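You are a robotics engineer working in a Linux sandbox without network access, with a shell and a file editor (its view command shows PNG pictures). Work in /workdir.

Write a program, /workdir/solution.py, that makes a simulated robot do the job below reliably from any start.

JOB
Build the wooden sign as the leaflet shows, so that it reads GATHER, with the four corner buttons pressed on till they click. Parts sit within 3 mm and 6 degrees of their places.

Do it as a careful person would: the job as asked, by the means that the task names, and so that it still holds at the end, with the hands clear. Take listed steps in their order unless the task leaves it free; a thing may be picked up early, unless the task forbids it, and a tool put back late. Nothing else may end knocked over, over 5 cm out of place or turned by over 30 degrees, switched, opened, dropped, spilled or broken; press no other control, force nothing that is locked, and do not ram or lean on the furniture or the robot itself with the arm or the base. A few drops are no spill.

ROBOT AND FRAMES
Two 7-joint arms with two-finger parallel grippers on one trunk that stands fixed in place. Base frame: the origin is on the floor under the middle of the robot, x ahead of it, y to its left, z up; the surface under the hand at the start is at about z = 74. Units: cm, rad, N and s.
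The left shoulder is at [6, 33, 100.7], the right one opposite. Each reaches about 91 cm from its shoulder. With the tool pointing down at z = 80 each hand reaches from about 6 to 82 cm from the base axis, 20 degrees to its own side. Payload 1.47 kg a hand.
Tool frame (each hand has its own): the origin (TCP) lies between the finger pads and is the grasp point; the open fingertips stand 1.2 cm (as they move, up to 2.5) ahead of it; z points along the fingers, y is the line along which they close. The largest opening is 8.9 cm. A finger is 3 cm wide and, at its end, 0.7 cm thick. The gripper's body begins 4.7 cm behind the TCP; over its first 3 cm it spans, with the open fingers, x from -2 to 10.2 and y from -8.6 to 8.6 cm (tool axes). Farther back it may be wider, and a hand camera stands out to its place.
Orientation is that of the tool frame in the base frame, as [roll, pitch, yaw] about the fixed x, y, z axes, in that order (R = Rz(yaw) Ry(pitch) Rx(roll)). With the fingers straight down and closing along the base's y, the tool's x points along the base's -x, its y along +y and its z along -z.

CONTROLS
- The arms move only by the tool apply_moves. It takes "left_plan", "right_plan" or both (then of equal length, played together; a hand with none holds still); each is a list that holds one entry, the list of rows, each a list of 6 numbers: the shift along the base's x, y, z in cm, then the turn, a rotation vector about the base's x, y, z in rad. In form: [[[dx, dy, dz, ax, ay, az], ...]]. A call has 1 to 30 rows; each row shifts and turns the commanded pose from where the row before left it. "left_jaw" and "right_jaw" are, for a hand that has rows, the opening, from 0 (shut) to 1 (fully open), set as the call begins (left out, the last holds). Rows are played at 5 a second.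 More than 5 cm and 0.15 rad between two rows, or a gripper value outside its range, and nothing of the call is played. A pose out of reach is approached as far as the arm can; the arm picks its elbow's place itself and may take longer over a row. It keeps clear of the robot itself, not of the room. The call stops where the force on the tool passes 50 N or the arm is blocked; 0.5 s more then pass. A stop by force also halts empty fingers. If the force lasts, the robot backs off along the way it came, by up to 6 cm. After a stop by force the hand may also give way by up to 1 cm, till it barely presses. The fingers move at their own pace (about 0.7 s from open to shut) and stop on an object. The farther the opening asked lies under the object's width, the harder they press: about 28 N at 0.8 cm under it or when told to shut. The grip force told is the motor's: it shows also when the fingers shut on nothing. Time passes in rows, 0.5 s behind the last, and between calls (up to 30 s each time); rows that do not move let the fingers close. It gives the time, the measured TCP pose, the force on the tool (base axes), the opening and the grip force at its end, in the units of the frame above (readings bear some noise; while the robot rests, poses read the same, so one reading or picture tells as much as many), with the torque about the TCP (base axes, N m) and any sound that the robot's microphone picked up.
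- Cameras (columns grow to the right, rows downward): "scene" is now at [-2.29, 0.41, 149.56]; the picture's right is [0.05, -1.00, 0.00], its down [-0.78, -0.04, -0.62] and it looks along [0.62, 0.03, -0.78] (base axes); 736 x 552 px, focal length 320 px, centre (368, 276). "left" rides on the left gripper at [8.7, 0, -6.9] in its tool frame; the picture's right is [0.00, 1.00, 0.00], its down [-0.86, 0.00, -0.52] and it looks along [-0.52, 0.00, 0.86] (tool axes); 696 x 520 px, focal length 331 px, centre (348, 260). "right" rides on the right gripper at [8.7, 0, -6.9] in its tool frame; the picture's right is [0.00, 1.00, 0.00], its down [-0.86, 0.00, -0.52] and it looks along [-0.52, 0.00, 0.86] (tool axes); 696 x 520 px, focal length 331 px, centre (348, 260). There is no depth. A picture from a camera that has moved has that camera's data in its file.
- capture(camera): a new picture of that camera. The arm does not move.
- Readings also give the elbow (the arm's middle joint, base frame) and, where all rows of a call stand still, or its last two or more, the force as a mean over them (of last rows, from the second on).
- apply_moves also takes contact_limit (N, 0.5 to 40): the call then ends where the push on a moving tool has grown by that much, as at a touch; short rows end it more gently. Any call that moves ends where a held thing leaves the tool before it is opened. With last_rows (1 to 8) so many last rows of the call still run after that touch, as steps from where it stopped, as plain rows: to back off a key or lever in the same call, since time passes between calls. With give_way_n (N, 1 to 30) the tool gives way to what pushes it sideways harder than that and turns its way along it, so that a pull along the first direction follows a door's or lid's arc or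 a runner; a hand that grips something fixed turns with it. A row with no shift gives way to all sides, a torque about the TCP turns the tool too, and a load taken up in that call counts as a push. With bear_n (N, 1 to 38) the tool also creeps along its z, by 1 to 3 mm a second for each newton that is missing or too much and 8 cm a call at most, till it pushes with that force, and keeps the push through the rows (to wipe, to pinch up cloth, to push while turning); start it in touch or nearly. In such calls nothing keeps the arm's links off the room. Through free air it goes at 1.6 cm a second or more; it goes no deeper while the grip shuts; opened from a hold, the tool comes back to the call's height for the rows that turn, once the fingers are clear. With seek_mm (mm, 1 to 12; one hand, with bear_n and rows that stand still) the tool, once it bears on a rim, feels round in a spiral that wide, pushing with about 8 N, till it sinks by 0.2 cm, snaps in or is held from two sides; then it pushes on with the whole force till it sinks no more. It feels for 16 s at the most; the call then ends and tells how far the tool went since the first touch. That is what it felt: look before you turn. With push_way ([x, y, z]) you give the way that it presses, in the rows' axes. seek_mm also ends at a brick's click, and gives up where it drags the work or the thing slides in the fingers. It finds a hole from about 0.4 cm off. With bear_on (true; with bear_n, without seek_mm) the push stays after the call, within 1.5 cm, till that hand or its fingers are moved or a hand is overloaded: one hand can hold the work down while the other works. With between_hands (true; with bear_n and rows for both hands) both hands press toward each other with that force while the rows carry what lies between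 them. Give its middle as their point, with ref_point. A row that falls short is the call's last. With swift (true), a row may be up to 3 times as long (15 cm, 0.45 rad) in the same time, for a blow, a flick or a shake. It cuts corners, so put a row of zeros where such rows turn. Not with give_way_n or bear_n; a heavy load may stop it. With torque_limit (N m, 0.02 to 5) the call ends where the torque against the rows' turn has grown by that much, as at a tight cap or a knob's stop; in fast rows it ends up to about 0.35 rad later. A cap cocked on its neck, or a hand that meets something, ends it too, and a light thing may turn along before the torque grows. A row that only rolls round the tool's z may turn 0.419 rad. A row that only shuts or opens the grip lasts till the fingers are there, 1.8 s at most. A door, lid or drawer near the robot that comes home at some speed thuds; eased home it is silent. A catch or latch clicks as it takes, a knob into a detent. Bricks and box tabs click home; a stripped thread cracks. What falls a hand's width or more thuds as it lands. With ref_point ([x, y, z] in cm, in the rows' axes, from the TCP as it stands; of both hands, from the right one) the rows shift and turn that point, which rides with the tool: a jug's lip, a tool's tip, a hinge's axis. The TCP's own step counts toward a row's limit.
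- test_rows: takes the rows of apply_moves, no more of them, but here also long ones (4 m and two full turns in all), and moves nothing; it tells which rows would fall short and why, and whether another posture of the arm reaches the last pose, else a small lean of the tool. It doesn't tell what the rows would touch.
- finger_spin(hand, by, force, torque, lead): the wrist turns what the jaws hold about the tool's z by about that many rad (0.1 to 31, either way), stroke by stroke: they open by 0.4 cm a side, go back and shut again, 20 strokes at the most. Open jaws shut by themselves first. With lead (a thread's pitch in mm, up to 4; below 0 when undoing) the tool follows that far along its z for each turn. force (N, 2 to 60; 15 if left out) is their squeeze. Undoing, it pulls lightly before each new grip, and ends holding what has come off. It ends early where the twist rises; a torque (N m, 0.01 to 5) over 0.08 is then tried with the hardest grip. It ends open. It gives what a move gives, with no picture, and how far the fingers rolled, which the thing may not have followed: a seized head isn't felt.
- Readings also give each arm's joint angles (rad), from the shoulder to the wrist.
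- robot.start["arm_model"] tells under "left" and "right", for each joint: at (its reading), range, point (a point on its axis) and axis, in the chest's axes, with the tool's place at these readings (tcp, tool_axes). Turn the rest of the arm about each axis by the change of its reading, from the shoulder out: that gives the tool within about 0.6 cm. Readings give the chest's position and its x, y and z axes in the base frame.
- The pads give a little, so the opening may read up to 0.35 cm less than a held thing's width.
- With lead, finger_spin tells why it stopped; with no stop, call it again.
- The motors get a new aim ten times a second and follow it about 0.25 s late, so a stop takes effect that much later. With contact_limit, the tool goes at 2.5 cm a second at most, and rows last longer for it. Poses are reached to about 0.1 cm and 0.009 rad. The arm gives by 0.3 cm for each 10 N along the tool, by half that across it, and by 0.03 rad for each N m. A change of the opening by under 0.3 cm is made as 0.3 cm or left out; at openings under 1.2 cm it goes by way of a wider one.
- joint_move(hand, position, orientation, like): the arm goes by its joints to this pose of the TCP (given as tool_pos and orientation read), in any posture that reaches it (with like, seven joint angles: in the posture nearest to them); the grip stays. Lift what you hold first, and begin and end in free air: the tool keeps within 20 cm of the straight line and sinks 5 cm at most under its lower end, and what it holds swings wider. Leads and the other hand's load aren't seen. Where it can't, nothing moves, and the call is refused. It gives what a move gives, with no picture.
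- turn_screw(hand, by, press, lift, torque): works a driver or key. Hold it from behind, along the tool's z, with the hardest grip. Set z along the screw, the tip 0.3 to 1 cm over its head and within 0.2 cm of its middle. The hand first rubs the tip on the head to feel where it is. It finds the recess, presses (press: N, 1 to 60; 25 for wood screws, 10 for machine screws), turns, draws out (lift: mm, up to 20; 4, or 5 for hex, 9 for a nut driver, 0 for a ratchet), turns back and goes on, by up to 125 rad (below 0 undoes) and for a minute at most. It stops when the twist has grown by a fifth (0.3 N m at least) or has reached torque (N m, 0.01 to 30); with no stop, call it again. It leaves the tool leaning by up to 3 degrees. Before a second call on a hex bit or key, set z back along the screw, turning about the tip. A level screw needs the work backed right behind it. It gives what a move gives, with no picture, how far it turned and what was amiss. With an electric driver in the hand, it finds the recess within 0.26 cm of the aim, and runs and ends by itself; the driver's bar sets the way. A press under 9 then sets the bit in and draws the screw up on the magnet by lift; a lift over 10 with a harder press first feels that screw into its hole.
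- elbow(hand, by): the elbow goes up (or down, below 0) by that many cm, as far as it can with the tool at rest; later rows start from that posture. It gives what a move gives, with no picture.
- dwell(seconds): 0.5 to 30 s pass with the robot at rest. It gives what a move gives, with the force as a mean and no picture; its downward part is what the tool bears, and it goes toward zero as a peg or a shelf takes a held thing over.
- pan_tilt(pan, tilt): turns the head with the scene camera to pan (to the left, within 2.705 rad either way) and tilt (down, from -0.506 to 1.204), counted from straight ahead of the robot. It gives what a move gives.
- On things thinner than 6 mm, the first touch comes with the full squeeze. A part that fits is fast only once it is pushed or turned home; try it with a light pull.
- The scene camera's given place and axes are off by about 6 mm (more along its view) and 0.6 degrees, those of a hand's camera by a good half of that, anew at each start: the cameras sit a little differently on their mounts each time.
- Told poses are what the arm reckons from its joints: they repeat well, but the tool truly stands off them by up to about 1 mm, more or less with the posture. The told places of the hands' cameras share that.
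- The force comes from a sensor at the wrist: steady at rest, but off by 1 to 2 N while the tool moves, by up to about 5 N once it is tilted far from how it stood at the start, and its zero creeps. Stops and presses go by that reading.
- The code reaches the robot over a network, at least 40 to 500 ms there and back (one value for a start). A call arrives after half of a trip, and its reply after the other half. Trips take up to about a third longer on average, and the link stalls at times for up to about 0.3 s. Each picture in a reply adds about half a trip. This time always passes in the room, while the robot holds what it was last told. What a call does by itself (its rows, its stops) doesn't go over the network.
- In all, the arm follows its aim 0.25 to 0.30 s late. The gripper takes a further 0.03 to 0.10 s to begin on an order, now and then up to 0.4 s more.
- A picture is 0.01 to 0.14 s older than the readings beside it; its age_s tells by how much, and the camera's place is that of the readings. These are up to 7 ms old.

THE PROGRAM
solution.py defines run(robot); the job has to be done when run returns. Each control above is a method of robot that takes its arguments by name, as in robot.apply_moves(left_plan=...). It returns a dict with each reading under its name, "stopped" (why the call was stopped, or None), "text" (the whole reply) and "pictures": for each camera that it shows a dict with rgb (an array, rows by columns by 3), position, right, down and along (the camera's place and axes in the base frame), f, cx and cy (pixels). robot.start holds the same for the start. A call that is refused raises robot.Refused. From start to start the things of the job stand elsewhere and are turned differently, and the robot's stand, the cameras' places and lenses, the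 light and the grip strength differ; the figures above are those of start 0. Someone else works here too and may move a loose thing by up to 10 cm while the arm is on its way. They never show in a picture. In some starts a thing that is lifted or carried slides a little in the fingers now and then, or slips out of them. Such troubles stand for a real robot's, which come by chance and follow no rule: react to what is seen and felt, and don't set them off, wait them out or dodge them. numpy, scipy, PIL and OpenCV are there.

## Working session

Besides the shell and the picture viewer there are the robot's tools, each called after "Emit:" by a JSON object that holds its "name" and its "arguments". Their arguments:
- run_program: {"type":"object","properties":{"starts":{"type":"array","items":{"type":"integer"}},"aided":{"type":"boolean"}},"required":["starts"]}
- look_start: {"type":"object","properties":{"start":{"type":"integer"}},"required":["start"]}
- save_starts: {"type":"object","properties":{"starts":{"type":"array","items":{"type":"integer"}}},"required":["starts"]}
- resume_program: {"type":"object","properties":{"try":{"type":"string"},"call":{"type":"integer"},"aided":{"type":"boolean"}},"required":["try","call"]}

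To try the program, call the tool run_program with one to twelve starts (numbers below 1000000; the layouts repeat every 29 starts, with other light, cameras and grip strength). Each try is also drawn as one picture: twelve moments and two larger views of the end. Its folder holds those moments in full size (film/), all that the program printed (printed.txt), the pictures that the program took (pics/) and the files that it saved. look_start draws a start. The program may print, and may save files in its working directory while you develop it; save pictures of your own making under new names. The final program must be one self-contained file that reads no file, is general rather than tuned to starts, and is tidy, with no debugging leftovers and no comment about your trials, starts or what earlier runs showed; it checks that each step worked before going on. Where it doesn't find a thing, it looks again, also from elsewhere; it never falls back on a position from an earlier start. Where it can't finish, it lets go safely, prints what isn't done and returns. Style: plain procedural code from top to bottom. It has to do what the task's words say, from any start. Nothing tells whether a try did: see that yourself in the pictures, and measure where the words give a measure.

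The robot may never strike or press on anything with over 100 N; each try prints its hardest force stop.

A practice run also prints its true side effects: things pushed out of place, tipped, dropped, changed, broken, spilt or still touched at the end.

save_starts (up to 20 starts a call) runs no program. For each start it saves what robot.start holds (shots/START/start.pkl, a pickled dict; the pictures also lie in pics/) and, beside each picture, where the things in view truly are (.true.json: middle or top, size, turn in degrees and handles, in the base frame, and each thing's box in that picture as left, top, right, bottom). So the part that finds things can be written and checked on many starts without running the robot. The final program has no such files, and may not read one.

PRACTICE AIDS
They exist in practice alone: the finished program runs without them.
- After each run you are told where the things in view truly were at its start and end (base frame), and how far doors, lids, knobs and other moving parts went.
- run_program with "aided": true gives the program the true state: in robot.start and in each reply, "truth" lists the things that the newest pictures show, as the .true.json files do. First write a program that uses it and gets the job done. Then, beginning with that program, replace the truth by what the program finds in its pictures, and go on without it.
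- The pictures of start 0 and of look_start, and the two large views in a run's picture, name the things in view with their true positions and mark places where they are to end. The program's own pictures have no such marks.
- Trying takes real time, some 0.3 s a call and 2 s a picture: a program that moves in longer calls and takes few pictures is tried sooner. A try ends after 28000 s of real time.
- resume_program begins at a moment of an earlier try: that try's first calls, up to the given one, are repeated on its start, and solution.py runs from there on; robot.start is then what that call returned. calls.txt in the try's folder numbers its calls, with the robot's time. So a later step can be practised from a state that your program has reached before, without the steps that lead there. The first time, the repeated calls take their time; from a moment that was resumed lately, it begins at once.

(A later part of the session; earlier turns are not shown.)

View /tmp/o.png

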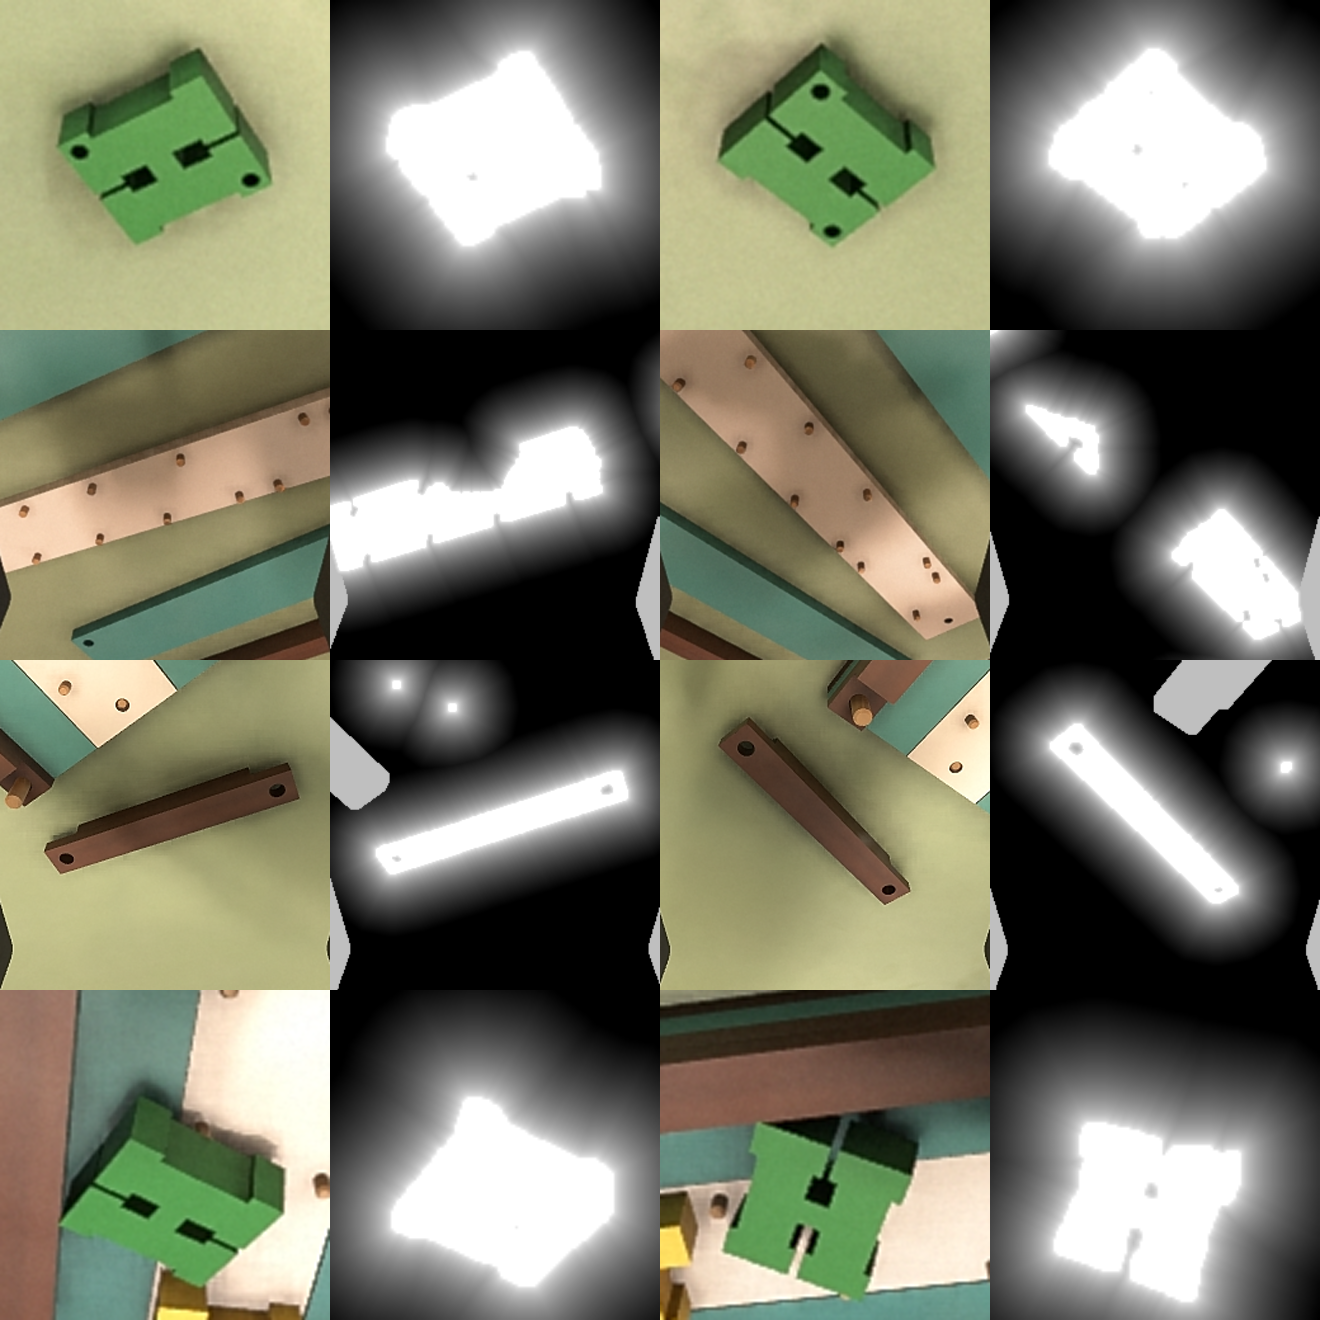

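```bash
cd /workdir && ls && wc -l src/* && cat src/1_head.py src/2_shapes.py
```

```text
__pycache__
dev
pics
runs
shots
solution.py
src
start0
   86 src/1_head.py
  148 src/2_shapes.py
  205 src/3_see.py
  279 src/4_find.py
  196 src/5_move.py
  295 src/6_plan.py
  410 src/7_work.py
 1619 total
"""Builds the wooden sign GATHER with two arms and their hand cameras.

The parts are found by colour and then measured by fitting their edges to the
pictures; the same fit calibrates the cameras. The backer is drawn to a place
that both arms reach, and the parts go on in the leaflet's order, one hand
placing while the other watches. Lengths are in cm, angles in rad.
"""
import re

import cv2
import numpy as np
from numpy.linalg import inv, norm
from scipy.spatial.transform import Rotation

HANDS = ('left', 'right')
SIDE = {'left': 1, 'right': -1}
OTHER = {'left': 'right', 'right': 'left'}
UP = np.array([0.0, 0.0, 1.0])

now = {}      # the robot, its last reading, the table, the camera mounts, the maps
parts = []    # the parts of the sign, in the order in which they go on


# ---------------------------------------------------------------- poses (4 x 4 matrices)

def frame(place=(0, 0, 0), turn=(0, 0, 0)):
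    T = np.eye(4)
    T[:3, :3] = cv2.Rodrigues(np.array(turn, float))[0]
    T[:3, 3] = place
    return T


def flat(x, y, z=0, angle=0):
    return frame((x, y, z), (0, 0, angle))


def twist(v):
    return frame(v[:3], v[3:])


def turn_of(T):
    return Rotation.from_matrix(T[:3, :3]).as_rotvec()


def angle_of(T):
    """Which way a frame's x points on the table, however it is tipped about its y."""
    return np.arctan2(-T[0, 1], T[1, 1])


def apply(T, points):
    return np.asarray(points, float) @ T[:3, :3].T + T[:3, 3]


def wrap(angle):
    return (angle + np.pi) % (2 * np.pi) - np.pi


def pointing(place, heading, tilt=0):
    """A tool pose: fingers down, camera toward `heading`, fingers swung that way by `tilt`."""
    return flat(*place, heading) @ frame(turn=(0, -tilt, 0)) @ frame(turn=(np.pi, 0, 0))


MOUNT = frame((8.7, 0, -6.9), (0, -0.5435, 0)) @ flat(0, 0, 0, np.pi / 2)


def node(home, slack, parent=None, **more):
    """A pose that fits may shift from `home` in its parent's frame, by about `slack` on each axis."""
    return dict(home=home, shift=np.zeros(6), slack=slack, parent=parent, **more)


def pose(n):
    local = n['home'] @ twist(n['shift'])
    return local if n['parent'] is None else pose(n['parent']) @ local


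def rehang(n, parent, home, slack):
    n.update(parent=parent, home=home, shift=np.zeros(6), slack=slack)


LYING = (3, 3, 0.01, 0.001, 0.001, 0.5)
SEATED = (0.03, 0.03, 0.02, 0.002, 0.001, 0.004)
GRIPPED = (0.15, 0.1, 0.1, 0.015, 0.03, 0.015)
ANYHOW = (1, 1, 1, 0.2, 0.2, 0.2)
ARM = (0.05, 0.05, 0.04, 0.001, 0.001, 0.001)


# ---------------------------------------------------------------- the parts
# A part's x runs along it, the fingers close along its y, and z = 0 is its underside.
# An edge sample is: point, direction, the normals of its two faces, and whether it shows
# as a crease too or only as an outline.

POSTS = [(x, y) for x in (-15, 15) for y in (-6.5, 6.5)]
PEGS = [(-12.67, 1.43), (-10.13, -1.64), (-8.53, -1.85), (-6.28, 1.85), (-3.95, 1.85), (-1.59, -1.85),
        (0.66, 1.85), (3.94, -1.85), (5.26, 1.85), (8.55, -1.85), (9.86, 1.85), (13.14, -1.85)]
LETTER_PLACES = 4.6 * np.arange(6) - 11.5
OUTLINES = {  # x, y in 0.1 mm, with the letter to the left of each loop
    'G': ['184 192 132 214 72 227 13 230 -52 224 -107 206 -153 174 -187 125 -205 64 -210 -2 -206 -62 -189 -123 '
          '-157 -171 -111 -206 -57 -226 8 -230 72 -228 133 -216 182 -195 182 -82 210 -82 210 6 12 6 12 -82 '
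          '42 -82 36 -118 1 -131 -29 -117 -37 -83 -35 89 -25 118 6 128 36 116 43 88 41 54 183 54'],
    'A': ['98 230 -98 230 -188 -131 -210 -131 -210 -230 -25 -230 -25 -131 -56 -131 -47 -87 23 -87 31 -131 '
          '-2 -131 -2 -230 210 -230 210 -131 189 -131', '-12 100 11 -22 -36 -22'],
    'T': ['210 230 -210 230 -210 85 -112 85 -112 130 -80 130 -80 -131 -118 -131 -118 -230 118 -230 118 -131 '
          '80 -131 80 130 112 130 112 85 210 85'],
    'H': ['210 230 10 230 10 131 35 131 35 44 -35 44 -35 131 -10 131 -10 230 -210 230 -210 131 -184 131 '
          '-184 -131 -210 -131 -210 -230 -10 -230 -10 -131 -35 -131 -35 -36 35 -36 35 -131 10 -131 10 -230 '
          '210 -230 210 -131 184 -131 184 131 210 131'],
    'E': ['210 230 -210 230 -210 131 -180 131 -180 -131 -210 -131 -210 -230 210 -230 210 -38 68 -38 68 -131 '
          '-3 -131 -3 -30 51 -30 51 41 -3 41 -3 131 68 131 68 50 210 50'],
    'R': ['71 230 -210 230 -210 131 -184 131 -184 -131 -210 -131 -210 -230 9 -230 9 -131 -27 -131 -27 -39 '
          '1 -39 29 -52 34 -90 34 -230 210 -230 210 -131 184 -131 184 -79 171 -36 131 -14 167 14 185 59 '
          '188 109 176 165 148 201 111 221', '-27 131 7 131 28 119 32 84 26 49 3 37 -27 37']}
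TINTS = {  # log(red / green), log(blue / green) and log(brightness), less the table's
    'backer': (0.16, -0.01, 0.33), 'white slat': (0.07, 0.19, 0.43), 'teal slat': (-0.37, 0.18, 0.05),
    'long rail': (0.37, 0.05, -0.37), 'short rail': (0.37, 0.05, -0.37), 'button': (0.3, -0.55, 0.05),
    'G': (1.22, 0.24, 0.1), 'A': (0.57, -0.39, 0.3), 'T': (0.17, -0.65, 0.3),
    'H': (-0.51, -0.39, -0.22), 'E': (-0.29, 0.73, 0.1), 'R': (0.47, 0.81, 0.0)}


def edge(a, b, one, two, crease=1, step=0.25):
    a, b = np.array(a, float), np.array(b, float)
    count = max(1, round(norm(b - a) / step))
    along = (np.arange(count)[:, None] + 0.5) / count
    return np.c_[a + along * (b - a), np.tile(np.r_[(b - a) / norm(b - a), one, two, crease], (count, 1))]


def ring(x, y, z, radius, slope_one, slope_two, crease=1):
    angles = np.linspace(0, 2 * np.pi, 12 + int(24 * radius), endpoint=False)
    out = np.c_[np.cos(angles), np.sin(angles), 0 * angles]
    faces = [out * np.cos(slope) + UP * np.sin(slope) for slope in (slope_one, slope_two)]
    return np.c_[out * radius + (x, y, z), np.cross(UP, out), faces[0], faces[1], np.full(len(out), crease)]


def turned(x, y, foot, profile):
    """An upright cylinder that goes over into this profile of radii and heights."""
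    radius, neck = profile[0]
    steps = np.diff([(radius, foot), *profile, (0, profile[-1][1])], axis=0)
    slopes = np.arctan2(-steps[:, 0], steps[:, 1])
    edges = [ring(x, y, foot, radius, -np.pi / 2, 0)]
    edges += [ring(x, y, z, r, below, above, 0) for (r, z), below, above in zip(profile, slopes, slopes[1:])]
    for angle in np.linspace(0, 2 * np.pi, 32, endpoint=False):
        one, out, two = ((np.cos(angle + d), np.sin(angle + d), 0) for d in (-np.pi / 32, 0, np.pi / 32))
        at = np.multiply(out, radius) + (x, y, 0)
        edges.append(edge(at + foot * UP, at + neck * UP, one, two, 0, 0.15))
    return np.vstack(edges)


def pin(x, y, radius, foot, top, chamfer):
    return turned(x, y, foot, [(radius, top - chamfer), (radius - chamfer, top)])


def holes(places, radius, bottom=None, top=None):
    """The rims of holes that open at these heights of an underside and a top."""
    return np.vstack([ring(x, y, z, radius, np.pi, slope) for x, y in places
                      for z, slope in ((bottom, -np.pi / 2), (top, np.pi / 2)) if z is not None])


def prism(loop, bottom, top):
    edges = []
    for before, a, b in zip(np.roll(loop, 1, 0), loop, np.roll(loop, -1, 0)):
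        last, out = (np.r_[d[1], -d[0], 0] / norm(d) for d in (a - before, b - a))
        step = 0.5 if norm(b - a) > 10 else 0.2
        edges += [edge([*a, top], [*b, top], out, UP, 1, step), edge([*a, bottom], [*b, bottom], out, -UP, 1, step)]
        if np.cross(last, out)[2] > 0:
            edges.append(edge([*a, bottom], [*a, top], last, out, 0))
    return np.vstack(edges)


def oblong(half_x, half_y):
    return np.array([(half_x, half_y), (-half_x, half_y), (-half_x, -half_y), (half_x, -half_y)], float)


def box(half_x, half_y, bottom, top, x=0, y=0):
    return (x - half_x, y - half_y, bottom), (x + half_x, y + half_y, top)


def lapped(half, lap, rest):
    """A rail whose ends keep only the heights `lap` and lack the `rest`."""
    whole, middle = prism(oblong(half, 1), *lap), prism(oblong(half - 2, 1), *rest)
    return np.vstack([whole[(abs(whole[:, 2] - 0.8) > 0.01) | (abs(whole[:, 0]) > half - 2)],
                      middle[(abs(middle[:, 2] - 0.8) > 0.01) | (abs(middle[:, 0]) > half - 2.01)],
                      holes([(1 - half, 0), (half - 1, 0)], 0.425, *lap)])


def shape(outline, height, edges, boxes):
    return dict(outline=outline, half=outline.max(0), height=height, edges=np.vstack(edges), boxes=np.array(boxes),
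                size=np.r_[outline.max(0), height / 2], middle=flat(0, 0, height / 2))


def make_shapes():
    slat, rim = oblong(16, 2.475), ring(0, 0, 0, 1, 0, 0)[:, :2]
    dome = [(np.cos(a), 1.03 + 0.57 * np.sin(a)) for a in np.arange(8) * np.pi / 16]
    shapes = {
        'backer': shape(oblong(16, 7.5), 0.85,
                        [prism(oblong(16, 7.5), 0, 0.85)] + [pin(x, y, 0.39, 0.85, 4.4, 0.1) for x, y in POSTS]
                        + [pin(x, 0, 0.29, 0.85, 1.75, 0.1) for x in (-15, 15)],
                        [box(16, 7.5, 0, 0.85)] + [box(0.3, 0.3, 0, 4.4, x, y) for x, y in POSTS]),
        'white slat': shape(slat, 1,
                            [prism(slat, 0, 1), holes([(-15, 0), (15, 0)], 0.33, 0, 1)]
                            + [pin(x, y, 0.25, 1, 1.72, 0.12) for x, y in PEGS],
                            [box(16, 2.475, 0, 1)] + [box(0.2, 0.2, 0, 1.7, x, y) for x, y in PEGS]),
        'teal slat': shape(slat, 1, [prism(slat, 0, 1), holes([(-15, -1.5), (15, -1.5)], 0.43, top=1)],
                           [box(16, 2.475, 0, 1)]),
        'long rail': shape(oblong(16, 1), 1.6, [lapped(16, (0, 0.8), (0.8, 1.6))],
                           [box(16, 1, 0, 0.8), box(14, 1, 0, 1.6)]),
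        'short rail': shape(oblong(7.5, 1), 1.6, [lapped(7.5, (0.8, 1.6), (0, 0.8))],
                            [box(7.5, 1, 0.8, 1.6), box(5.5, 1, 0, 1.6)]),
        'button': shape(rim, 1.6, [turned(0, 0, 0, dome), holes([(0, 0)], 0.42, 0)],
                        [box(0.9, 0.4, 0, 1.1), box(0.4, 0.9, 0, 1.1), box(0.7, 0.7, 0, 1.1), box(0.35, 0.35, 0, 1.5)])}
    for i, (letter, texts) in enumerate(OUTLINES.items()):
        loops = [np.array(text.split(), float).reshape(-1, 2) / 100 for text in texts]
        sockets = holes(np.subtract(PEGS[2 * i:2 * i + 2], (LETTER_PLACES[i], 0)), 0.29, 0)
        shapes[letter] = shape(loops[0], 1.6, [prism(loop, 0, 1.6) for loop in loops] + [sockets], [box(2.1, 2.3, 0, 1.6)])
    return shapes


SHAPES = make_shapes()


def is_long(kind):
    return SHAPES[kind]['half'][0] > 10


def in_state(*states):
    return [part for part in parts if part['state'] in states]


def misfit(part, goal):
    """How far the part's corners are from where `goal` has them."""
    if part['kind'] == 'button':
        return norm((pose(part) - goal)[:3, 3])
    corners = np.c_[oblong(*SHAPES[part['kind']]['half']), np.zeros(4)]
    return norm(apply(pose(part), corners) - apply(goal, corners), axis=1).max()
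```

```bash
cd /workdir && cat src/3_see.py src/4_find.py
```

```text
# ---------------------------------------------------------------- pictures and edge fits

def make_view(hand, picture, opening):
    """A picture, as a node for the tool's pose with the images that the searches need."""
    told = np.eye(4)
    told[:3] = np.c_[picture['right'], picture['down'], picture['along'], picture['position']]
    told = frame(told[:3, 3], turn_of(told))
    image = cv2.GaussianBlur(picture['rgb'].astype(np.float32), (0, 0), 0.7)
    gx, gy = cv2.Scharr(image, -1, 1, 0) / 32, cv2.Scharr(image, -1, 0, 1) / 32
    level = cv2.GaussianBlur(image.mean(2), (0, 0), 2) + 30
    slopes = np.dstack([(gx * gx).sum(2), (gx * gy).sum(2), (gy * gy).sum(2), level])
    xx, xy, yy, _ = cv2.split(cv2.GaussianBlur(slopes, (0, 0), 1.2))
    grain = np.dstack([xx - yy, 2 * xy]) / (xx + yy + (0.04 * level) ** 2)[..., None]
    red, green, blue = cv2.split(np.log(image + 4))
    tint = np.dstack([red - green, blue - green, np.maximum(np.maximum(red, green), blue)])
    return node(told @ inv(MOUNT), ARM, hand=hand, focal=picture['f'], opening=opening,
                centre=np.array([picture['cx'], picture['cy']], float),
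                slopes=np.float16(slopes), grain=np.float16(grain), tint=np.float16(tint))


def camera(view):
    return pose(view) @ pose(now['mounts'][view['hand']])


def project(view, points):
    seen = apply(inv(camera(view)), points)
    return seen[..., :2] / np.maximum(seen[..., 2:], 1e-3) * view['focal'] + view['centre']


def sample(image, pixels):
    """The image's values at these places, zero outside it."""
    places = pixels.reshape(-1, 2).clip(-9, 9999) - 0.5
    low = places.min(0, initial=9999).clip(0, np.subtract(image.shape[1::-1], 1)).astype(int)
    high = np.maximum(places.max(0, initial=0).astype(int), low) + 2
    window = image[low[1]:high[1], low[0]:high[0]].astype(np.float32, copy=False)
    padded = np.pad(np.float32(places - low), ((0, 1024 - len(places) % 1024), (0, 0))).reshape(-1, 1024, 2)
    values = cv2.remap(window, padded, None, cv2.INTER_LINEAR)
    return values.reshape(padded.size // 2, -1)[:len(places)].reshape(pixels.shape[:-1] + image.shape[2:])


def hand_boxes(opening):
    """Fingers, knuckles and body of a gripper in its tool frame."""
    tip, half = fingertip(opening), opening / 2
    boxes = [box(3.8, 6.5, -14, -4.7)]
    for s in (-1, 1):
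        boxes += [box(1.55, 0.4, tip - 1.2, tip, 0, s * (half + 0.4)),
                  box(1.6, 0.7, tip - 4.5, tip - 1, 0, s * (half + 0.7)),
                  box(1.9, 1.4, -4.7, tip - 3.6, 0, s * (half + 1.4)),
                  box(1.2, 2.8, -4.7, tip - 5.2, 0, s * (half + 2.8))]
    return np.array(boxes)


def fingertip(opening):
    """How far the fingertips stand ahead of the TCP."""
    return np.sqrt(5.5 ** 2 - (opening / 2 - 0.87) ** 2) - 3


def hidden(eye, points, solids):
    """Which points lie behind one of the solids, each a pose with its boxes."""
    behind = np.zeros(len(points), bool)
    for T, boxes in solids:
        local = apply(inv(T), points)
        ray = apply(inv(T), eye) - local + 1e-9
        for low, high in boxes:
            one, two = (low + 0.03 - local) / ray, (high - 0.03 - local) / ray
            enter, leave = np.minimum(one, two).max(1), np.maximum(one, two).min(1)
            behind |= (leave > np.maximum(enter, 0.004)) & (enter < 1)
    return behind


def solids_but(part, view):
    """What may hide this part: the parts that stand near it or high, and the grippers."""
    solids = [(pose(view), hand_boxes(view['opening']))]
    for other in parts:
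        if other is part or other['state'] == 'lost':
            continue
        if other['state'] == 'held' and other['parent'] is not view:
            solids.append((pose(other['parent']), hand_boxes(other['parent']['opening'])))
        if other['state'] != 'loose' or part['state'] != 'loose' or other['kind'] == 'backer':
            solids.append((pose(other), SHAPES[other['kind']]['boxes'][:5]))
    if part['state'] == 'held' and part['parent'] is not view:
        solids.append((pose(part['parent']), hand_boxes(part['parent']['opening'])))
    return solids


def showing(view, part):
    """The edge samples that this view should show of the part, with their pixels and normals."""
    form, T, eye = SHAPES[part['kind']], pose(part), camera(view)[:3, 3]
    edges = form['edges']
    ray = apply(inv(T), eye) - edges[:, :3]
    ray /= norm(ray, axis=1)[:, None]
    one, two = (edges[:, 6:9] * ray).sum(1) > 0, (edges[:, 9:12] * ray).sum(1) > 0
    edges = edges[((one ^ two) | one & two & (edges[:, 12] > 0)) & (abs((edges[:, 3:6] * ray).sum(1)) < 0.97)]
    pixels = project(view, apply(T, edges[:, :3]))
    edges = edges[(abs(pixels - view['centre']) < view['centre'] - 6).all(1)]
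    if len(edges):
        edges = edges[~hidden(eye, apply(T, edges[:, :3]), solids_but(part, view) + [(T, form['boxes'])])]
    points = apply(T, edges[:, :3])
    pixels = project(view, points)
    along = project(view, points + 0.01 * edges[:, 3:6] @ T[:3, :3].T) - pixels
    return points, pixels, np.c_[-along[:, 1], along[:, 0]] / norm(along, axis=1)[:, None]


def measure(view, part, reach):
    """For each edge sample: its point, how many pixels off the picture's edge lies, how clear
    that edge is, and how the sample's pixel goes along the normal as its point moves."""
    points, pixels, normals = showing(view, part)
    steps = np.arange(-reach - 1, reach + 1.01, 0.5)
    xx, xy, yy, level = np.moveaxis(sample(view['slopes'], pixels[:, None] + steps[:, None] * normals[:, None]), 2, 0)
    a, b = normals[:, :1], normals[:, 1:]
    across = np.maximum(xx * a * a + 2 * xy * a * b + yy * b * b, 0)
    slope = np.sqrt(across)
    clear = np.clip((slope / (level + 1e-6) - 0.015) / 0.05, 0, 1) * (across > 0.7 * (xx + yy))
    peak = np.zeros(slope.shape)
    peak[:, 2:-2] = (slope[:, 2:-2] >= slope[:, 1:-3]) & (slope[:, 2:-2] > slope[:, 3:-1])
    merit = peak * clear * slope / (slope + 0.05 * level + 1e-6) * np.exp(-0.5 * (steps / reach) ** 2)
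    each, best = np.arange(len(points)), merit.argmax(1).clip(2, len(steps) - 3)
    before, top, after = slope[each, best - 2], slope[each, best], slope[each, best + 2]
    off = steps[best] + np.clip((after - before) / np.maximum(4 * top - 2 * before - 2 * after, 1e-6), -0.5, 0.5)
    C = camera(view)
    seen = apply(inv(C), points)
    rate = np.c_[normals, -(normals * seen[:, :2]).sum(1) / seen[:, 2]] * view['focal'] / seen[:, 2:]
    return points, off, (peak * clear)[each, best], rate @ C[:3, :3].T


def leverage(T, points, rates):
    """How the samples' pixels go as they are twisted in frame T."""
    local = rates @ T[:3, :3]
    return np.c_[local, np.cross(apply(inv(T), points), local)]


def fit(views, things, free, reaches=(4, 2.5, 1.5, 1.5)):
    """Shifts the free nodes till the things' edges lie on those in the views."""
    column = {id(n): 6 * i for i, n in enumerate(free)}
    stiffness = np.concatenate([n['slack'] for n in free]) ** -2.0
    for reach in reaches:
        batches = []
        for view in views:
            for part in things:
                points, off, weight, rates = measure(view, part, reach)
                links, link = [(view, -1, pose(view)), (now['mounts'][view['hand']], -1, camera(view))], part
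                while link is not None:
                    links.append((link, 1, pose(link)))
                    link = link['parent']
                levers = {}
                for link, sign, T in links:
                    if id(link) in column:
                        levers[column[id(link)]] = levers.get(column[id(link)], 0) + sign * leverage(T, points, rates)
                if levers and len(points):
                    index = np.concatenate([np.arange(c, c + 6) for c in levers])
                    batches.append((index, np.hstack(list(levers.values())), off, weight))
        shifts = np.concatenate([n['shift'] for n in free])
        step = np.zeros(len(shifts))
        for _ in range(5):
            normal, pull = np.diag(stiffness), -stiffness * shifts
            for index, J, off, weight in batches:
                weighted = J.T * (weight / (1 + ((off - J @ step[index]) / (0.35 * reach)) ** 2))
                normal[np.ix_(index, index)] += weighted @ J
                pull[index] += weighted @ off
            step = np.linalg.solve(normal, pull)
        for n, change in zip(free, step.reshape(-1, 6)):
            n['shift'] = n['shift'] + change


def members(part):
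    """The part with all that is fitted on it."""
    return [part] + [other for other in parts if other['state'] == 'placed' and other['parent'] is part]


def agreement(views, part, lengthwise=True):
    """The share of the part's edges that the views bear out, for the worse of its x and y, or its y alone."""
    found, total = np.zeros(2), np.full(2, 2.0)
    for view in views:
        for member in members(part):
            blur = 2 if member['kind'] == 'button' else 1
            points, off, weight, rates = measure(view, member, 1 + blur)
            share = (rates @ pose(part)[:3, :2] / norm(rates, axis=1)[:, None]) ** 2
            found += ((weight > 0.1) & (abs(off) < blur)) @ share
            total += share.sum(0)
    return (found / total)[0 if lengthwise else 1:].min()


def best_pose(views, part, bases, shifts):
    """Of the poses `base @ twist(shift)`, the one whose edges run most like the views' grain."""
    moves = np.array([twist(shift) for shift in shifts])
    scores = np.zeros((len(bases), len(moves)))
    for score, T in zip(scores, bases):
        rehang(part, None, T, LYING)
        count = 20
        for view in views:
            points, _, normals = map(np.vstack, zip(*[showing(view, member) for member in members(part)]))
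            thin = 1 + len(points) // 400
            local, (a, b) = apply(inv(T), points[::thin]), normals[::thin].T
            moved = apply(T, local @ moves[:, :3, :3].transpose(0, 2, 1) + moves[:, None, :3, 3])
            score += (sample(view['grain'], project(view, moved)) * np.c_[a * a - b * b, 2 * a * b]).sum((1, 2))
            count += len(local)
        score /= count
    base, move = np.unravel_index(scores.argmax(), scores.shape)
    return bases[base] @ moves[move]


def lattice(*axes):
    return np.stack(np.meshgrid(*axes, indexing='ij'), -1).reshape(-1, len(axes))


# ---------------------------------------------------------------- finding things on the table

CELL = 0.4
CORNER = np.array([24.0, -88.0])
CELLS = CORNER + CELL * lattice(np.arange(210), np.arange(440)).reshape(210, 440, 2)
TINT_WEIGHTS = np.array([1, 1, 0.35])


def on_table(x, y, angle=0):
    return pose(now['table']) @ flat(x, y, 0, angle)


def spot_of(T):
    """x, y and angle on the table."""
    local = inv(pose(now['table'])) @ T
    return np.array([local[0, 3], local[1, 3], angle_of(local)])


def lay(part, T):
    """Notes the part as lying flat on the table, and the backer with its lower edge toward the robot."""
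    x, y, angle = spot_of(T)
    rehang(part, now['table'], flat(x, y, 0, angle % np.pi - np.pi if part['kind'] == 'backer' else angle), LYING)
    part['state'] = 'loose'


def from_above(view, height):
    """The view's tints over the table's cells at this height, and which cells it shows."""
    points = apply(pose(now['table']), np.dstack([CELLS, np.full(CELLS.shape[:2], height)]))
    pixels = project(view, points)
    shown = (abs(pixels - view['centre']) < view['centre'] - 3).all(2)
    gripper = hand_boxes(view['opening']) + np.array([[-0.35], [0.35]])
    shown[shown] = ~hidden(camera(view)[:3, 3], points[shown], [(pose(view), gripper)])
    return sample(view['tint'], pixels), shown


def mosaic(views, height, likeness):
    """The mean over the views of `likeness` of each cell's tint."""
    total, count = np.zeros(CELLS.shape[:2], np.float32), 1e-3
    for view in views:
        tints, shown = from_above(view, height)
        total += shown * likeness((tints - now['table tint'][view['hand']]) * TINT_WEIGHTS)
        count = count + shown
    return (total / count).astype(np.float32)


def like_part(tints, kind):
    wanted = TINTS[kind] * TINT_WEIGHTS
    size = norm(tints, axis=-1) + 1e-6
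    apart = np.arccos(np.clip(tints @ wanted / size / norm(wanted), -1, 1))
    return np.exp(-(apart / 0.5) ** 2 - (np.log(size / norm(wanted)) / 0.8) ** 2)


def like_table(tints):
    return norm(tints * (1, 0.8, 0.25), axis=2) < 0.11


def paint(grid, outline, corner=CORNER):
    cv2.fillConvexPoly(grid, cv2.convexHull(np.int32((outline[:, 1::-1] - corner[::-1]) / CELL * 16)), 1, shift=4)


def footprint(kind, spot):
    outline = SHAPES[kind]['outline']
    return apply(flat(*spot[:2], 0, spot[2]), np.c_[outline, 0 * outline[:, 0]])[:, :2]


def at_cells(grid, places):
    index = np.rint((places[..., :2] - CORNER) / CELL).astype(int).clip(0, np.array(grid.shape) - 1)
    return grid[index[..., 0], index[..., 1]]


def distance_to(cells):
    return cv2.distanceTransform(np.uint8(cells == 0), cv2.DIST_L2, 5) * CELL


def covered(things, but=None):
    """The cells under these parts."""
    grid = np.zeros(CELLS.shape[:2], np.uint8)
    for part in things:
        if part is not but:
            paint(grid, footprint(part['kind'], spot_of(pose(part))))
    return grid


def map_table(views):
    """Learns the table's tint, its extent, and where on it something other than a part stands."""
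    middle = (abs(CELLS - (65, 0)) < (20, 42)).all(2)
    now['table tint'] = {}
    for hand in HANDS:
        seen = [from_above(view, 0) for view in views if view['hand'] == hand]
        now['table tint'][hand] = np.median(np.vstack([tints[shown & middle] for tints, shown in seen]), 0)
    bare = cv2.morphologyEx(np.uint8(mosaic(views, 0, like_table) > 0.5), cv2.MORPH_OPEN, np.ones((3, 3)))
    _, labels, stats, _ = cv2.connectedComponentsWithStats(bare)
    bare = np.isin(labels, 1 + np.flatnonzero(stats[1:, cv2.CC_STAT_AREA] > 1000))
    now['top'] = np.zeros(bare.shape, np.uint8)
    paint(now['top'], CELLS[bare])
    now['bare'], now['wall'] = bare, CELLS[bare][:, 1].max()
    now['off limits'] = now['keep clear'] = np.uint8(now['top'] == 0)


def colour_matches(views, part):
    """Poses at which the colours fit the part, the best first."""
    kind, height = part['kind'], SHAPES[part['kind']]['height'] - 0.2
    if len(members(part)) > 1:
        kind, height = 'white slat', 1.8
    evidence = mosaic(views, height, lambda tints: like_part(tints, kind))
    evidence *= (distance_to(covered(in_state('loose'), part)) > 0.5) & (distance_to(now['top']) < 2)
    radius = int(norm(SHAPES[kind]['half']) / CELL) + 5
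    angles = np.arange(0, np.pi, 0.5 / norm(SHAPES[kind]['half']))
    scores = []
    for angle in angles:
        inside = np.zeros((2 * radius + 1, 2 * radius + 1), np.uint8)
        paint(inside, footprint(kind, (0, 0, angle)), np.full(2, -radius * CELL))
        around = abs(distance_to(inside) - 0.9) < 0.45
        scores.append(cv2.filter2D(evidence, -1, inside / inside.sum() - 0.8 * around / around.sum()))
    score, turn, matches = np.max(scores, 0), np.argmax(scores, 0), []
    while score.max() > 0.12 and len(matches) < 6:
        cell = np.unravel_index(score.argmax(), score.shape)
        matches.append(on_table(*CELLS[cell], angles[turn[cell]]))
        score[norm(CELLS - CELLS[cell], axis=2) < 1.8] = 0
    return matches


def nearest_views(views, part, count=3):
    """The views that show the part best."""
    def worth(view):
        return len(showing(view, part)[0]) / norm(camera(view)[:3, 3] - pose(part)[:3, 3])
    return sorted(views, key=worth, reverse=True)[:count]


def home_in(views, part, any_way_round):
    """Fits a part that lies within a centimetre of where it is noted; tells how well it agrees."""
    kind, T = part['kind'], pose(part)
    size, near = norm(SHAPES[kind]['half']), np.arange(-0.8, 0.81, 0.16)
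    turns = np.arange(-3, 4) * 0.17 / size if kind != 'button' else [0]
    ways = [0]
    if any_way_round and kind in OUTLINES:
        ways = np.linspace(0, 2 * np.pi, 16, endpoint=False)
    elif any_way_round and kind in ('white slat', 'teal slat'):
        ways = [0, np.pi]
    lay(part, best_pose(views, part, [T @ flat(0, 0, 0, way) for way in ways], lattice(near, near, [0], [0], [0], turns)))
    fit(views, members(part), [part], (3, 2, 1.5))
    if len(ways) > 1:
        tried = []
        for T in (pose(part), pose(part) @ flat(0, 0, 0, np.pi)):
            lay(part, T)
            fit(views, [part], [part], (2, 1.5))
            tried.append((closeness(views, part), pose(part)))
        lay(part, max(tried, key=lambda entry: entry[0])[1])
    lay(part, pose(part))
    return agreement(views, part)


def closeness(views, part):
    """How many more of the edge samples lie snugly on the views' edges than not."""
    measured = [measure(view, part, 2) for view in views]
    return sum((np.minimum(3 * weight, 1) * np.exp(-(off / 0.7) ** 2) - 0.45).sum() for _, off, weight, _ in measured)


def search(views, part):
    """Looks for the part lying flat anywhere on the table in these views."""
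    last = pose(part)
    for T in colour_matches(views, part):
        lay(part, T)
        if home_in(nearest_views(views, part), part, True) > 0.45:
            return True
    lay(part, last)
    part['state'] = 'lost'
    return False


def by_size():
    return sorted(parts, key=lambda part: -SHAPES[part['kind']]['half'].prod())


def calibrate(views):
    """Finds how the cameras sit on the hands and how high the table is, from the large parts."""
    large = []
    for part in by_size():
        if SHAPES[part['kind']]['half'][0] > 7:
            for T in colour_matches(views, part)[:1]:
                lay(part, T)
                large.append(part)
    rig = [now['table'], *now['mounts'].values()]
    fit(views, large, large + rig, (12, 9, 6, 4))
    for part in large:
        home_in(nearest_views(views, part), part, True)
    fit(views, large, large + rig + views, (4, 3, 2, 1.5))
    for part in large:
        if agreement(nearest_views(views, part), part) < 0.45:
            part['state'] = 'lost'


# ---------------------------------------------------------------- finding a part that has fallen

QUARTER_TURNS = [frame(turn=turn) for turn in Rotation.create_group('O').as_rotvec()]
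UNKNOWN = 0.75    # the worth of a pixel at which the part may be hidden, against 1 where its colour shows


def alike(part):
    """The known parts that have about this one's colour."""
    return [other for other in in_state('loose', 'placed', 'astray')
            if other is not part and like_part(TINTS[other['kind']] * TINT_WEIGHTS, part['kind']) > 0.1]


def stray_places(views, part):
    """The places at which the part's colour shows at any height without a known part to explain it."""
    evidence = np.max([mosaic(views, height, lambda tints: like_part(tints, part['kind'])) for height in (1, 2.6, 4.2)], 0)
    evidence *= (distance_to(covered(alike(part))) > 0.9) & (now['off limits'] == 0)
    evidence = cv2.GaussianBlur(evidence ** 2, (0, 0), 0.5 * SHAPES[part['kind']]['half'][0] / CELL)
    places = []
    for _ in range(3):
        places.append(CELLS[np.unravel_index(evidence.argmax(), evidence.shape)])
        evidence[norm(CELLS - places[-1], axis=2) < 7] = 0
    return places


def worth_map(view, part):
    """For each pixel, how much better than an unknown one it suits the part."""
    solids = [(pose(other), corners) for other in alike(part) for corners in SHAPES[other['kind']]['boxes']]
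    unknown = np.zeros(view['tint'].shape[:2], np.uint8)
    for T, corners in solids + [(pose(view), corners) for corners in hand_boxes(view['opening'])[1:]]:
        pixels = project(view, apply(T, lattice(*corners.T))).clip(-9999, 9999)
        cv2.fillConvexPoly(unknown, cv2.convexHull(np.int32(pixels)), 1)
    unknown = cv2.dilate(unknown, np.ones((7, 7)))
    tints = (np.float32(view['tint']) - now['table tint'][view['hand']]) * TINT_WEIGHTS
    coloured = np.uint8((like_part(tints, part['kind']) > 0.15) & (unknown == 0))
    coloured = cv2.morphologyEx(coloured, cv2.MORPH_OPEN, np.ones((5, 5)))
    apart = cv2.distanceTransform(1 - coloured, cv2.DIST_L2, 5)
    return np.float32(np.maximum(1 - np.sqrt(np.clip((apart - 1) / 50, 0, 1)), UNKNOWN * unknown) - UNKNOWN)


def colour_poses(views, part, place):
    """The poses near this place that keep the part best within its colour, found by a random climb."""
    form, count = SHAPES[part['kind']], 1000
    cloud = apply(inv(form['middle']), np.random.permutation(form['edges'])[:100, :3])
    maps = [worth_map(view, part) for view in views]

    def worth(turns, middles):
        points = cloud @ turns.as_matrix().transpose(0, 2, 1) + middles[:, None]
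        sunk = np.maximum(pose(now['table'])[2, 3] - points[..., 2].min(1), 0)
        return np.mean([sample(image, project(view, points)).mean(1) for view, image in zip(views, maps)], 0) - 0.2 * sunk

    spread = (np.pi, 0.1 if form['half'][0] > 7 else np.pi / 2, np.pi)
    turns = Rotation.from_euler('xyz', np.random.uniform(-1, 1, (count, 3)) * spread)
    middles = on_table(*place)[:3, 3] + np.random.uniform((-6, -6, 1), (6, 6, 4), (count, 3))
    worths = worth(turns, middles)
    arms = norm(np.tile(form['size'], (3, 1)) * (1 - np.eye(3)), axis=1)
    for step in np.geomspace(1.2, 0.04, 120):
        new_turns = turns * Rotation.from_rotvec(np.random.randn(len(worths), 3) * step / arms)
        new_middles = middles + np.random.randn(len(worths), 3) * step
        better = worth(new_turns, new_middles) > worths
        turns = Rotation.from_quat(np.where(better[:, None], new_turns.as_quat(), turns.as_quat()))
        middles = np.where(better[:, None], new_middles, middles)
        worths = worth(turns, middles)
        best = np.argsort(-worths)[:int(len(worths) * 0.975)]
        turns, middles, worths = turns[best], middles[best], worths[best]
    return [frame(middle, turn) for middle, turn in zip(middles[worths > 0.03], turns.as_rotvec()[worths > 0.03])]


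def fit_anyhow(views, part, place):
    """Finds the part near this place in whatever way it lies; it is astray unless it lies flat and face up."""
    form, tried = SHAPES[part['kind']], []
    ways = [Q for Q in QUARTER_TURNS if abs(abs(Q[:3, :3]) @ form['size'] - form['size']).max() < 0.25]
    part['state'] = 'astray'
    for T in colour_poses(views, part, place)[:72 // len(ways)]:
        for Q in ways:
            rehang(part, None, T @ Q @ inv(form['middle']), ANYHOW)
            fit(views, [part], [part], (6, 4, 2.5, 1.5))
            tried.append((closeness(views, part), pose(part)))
    if tried:
        rehang(part, None, max(tried, key=lambda entry: entry[0])[1], ANYHOW)
        fit(views, [part], [part], (2, 1.5))
    if not tried or agreement(views, part) < 0.5 or at_cells(now['off limits'], pose(part)[:3, 3]):
        part['state'] = 'lost'
    elif misfit(part, on_table(*spot_of(pose(part)))) < 0.35 and pose(part)[2, 2] > 0.9:
        lay(part, pose(part))
    return part['state'] != 'lost'
```

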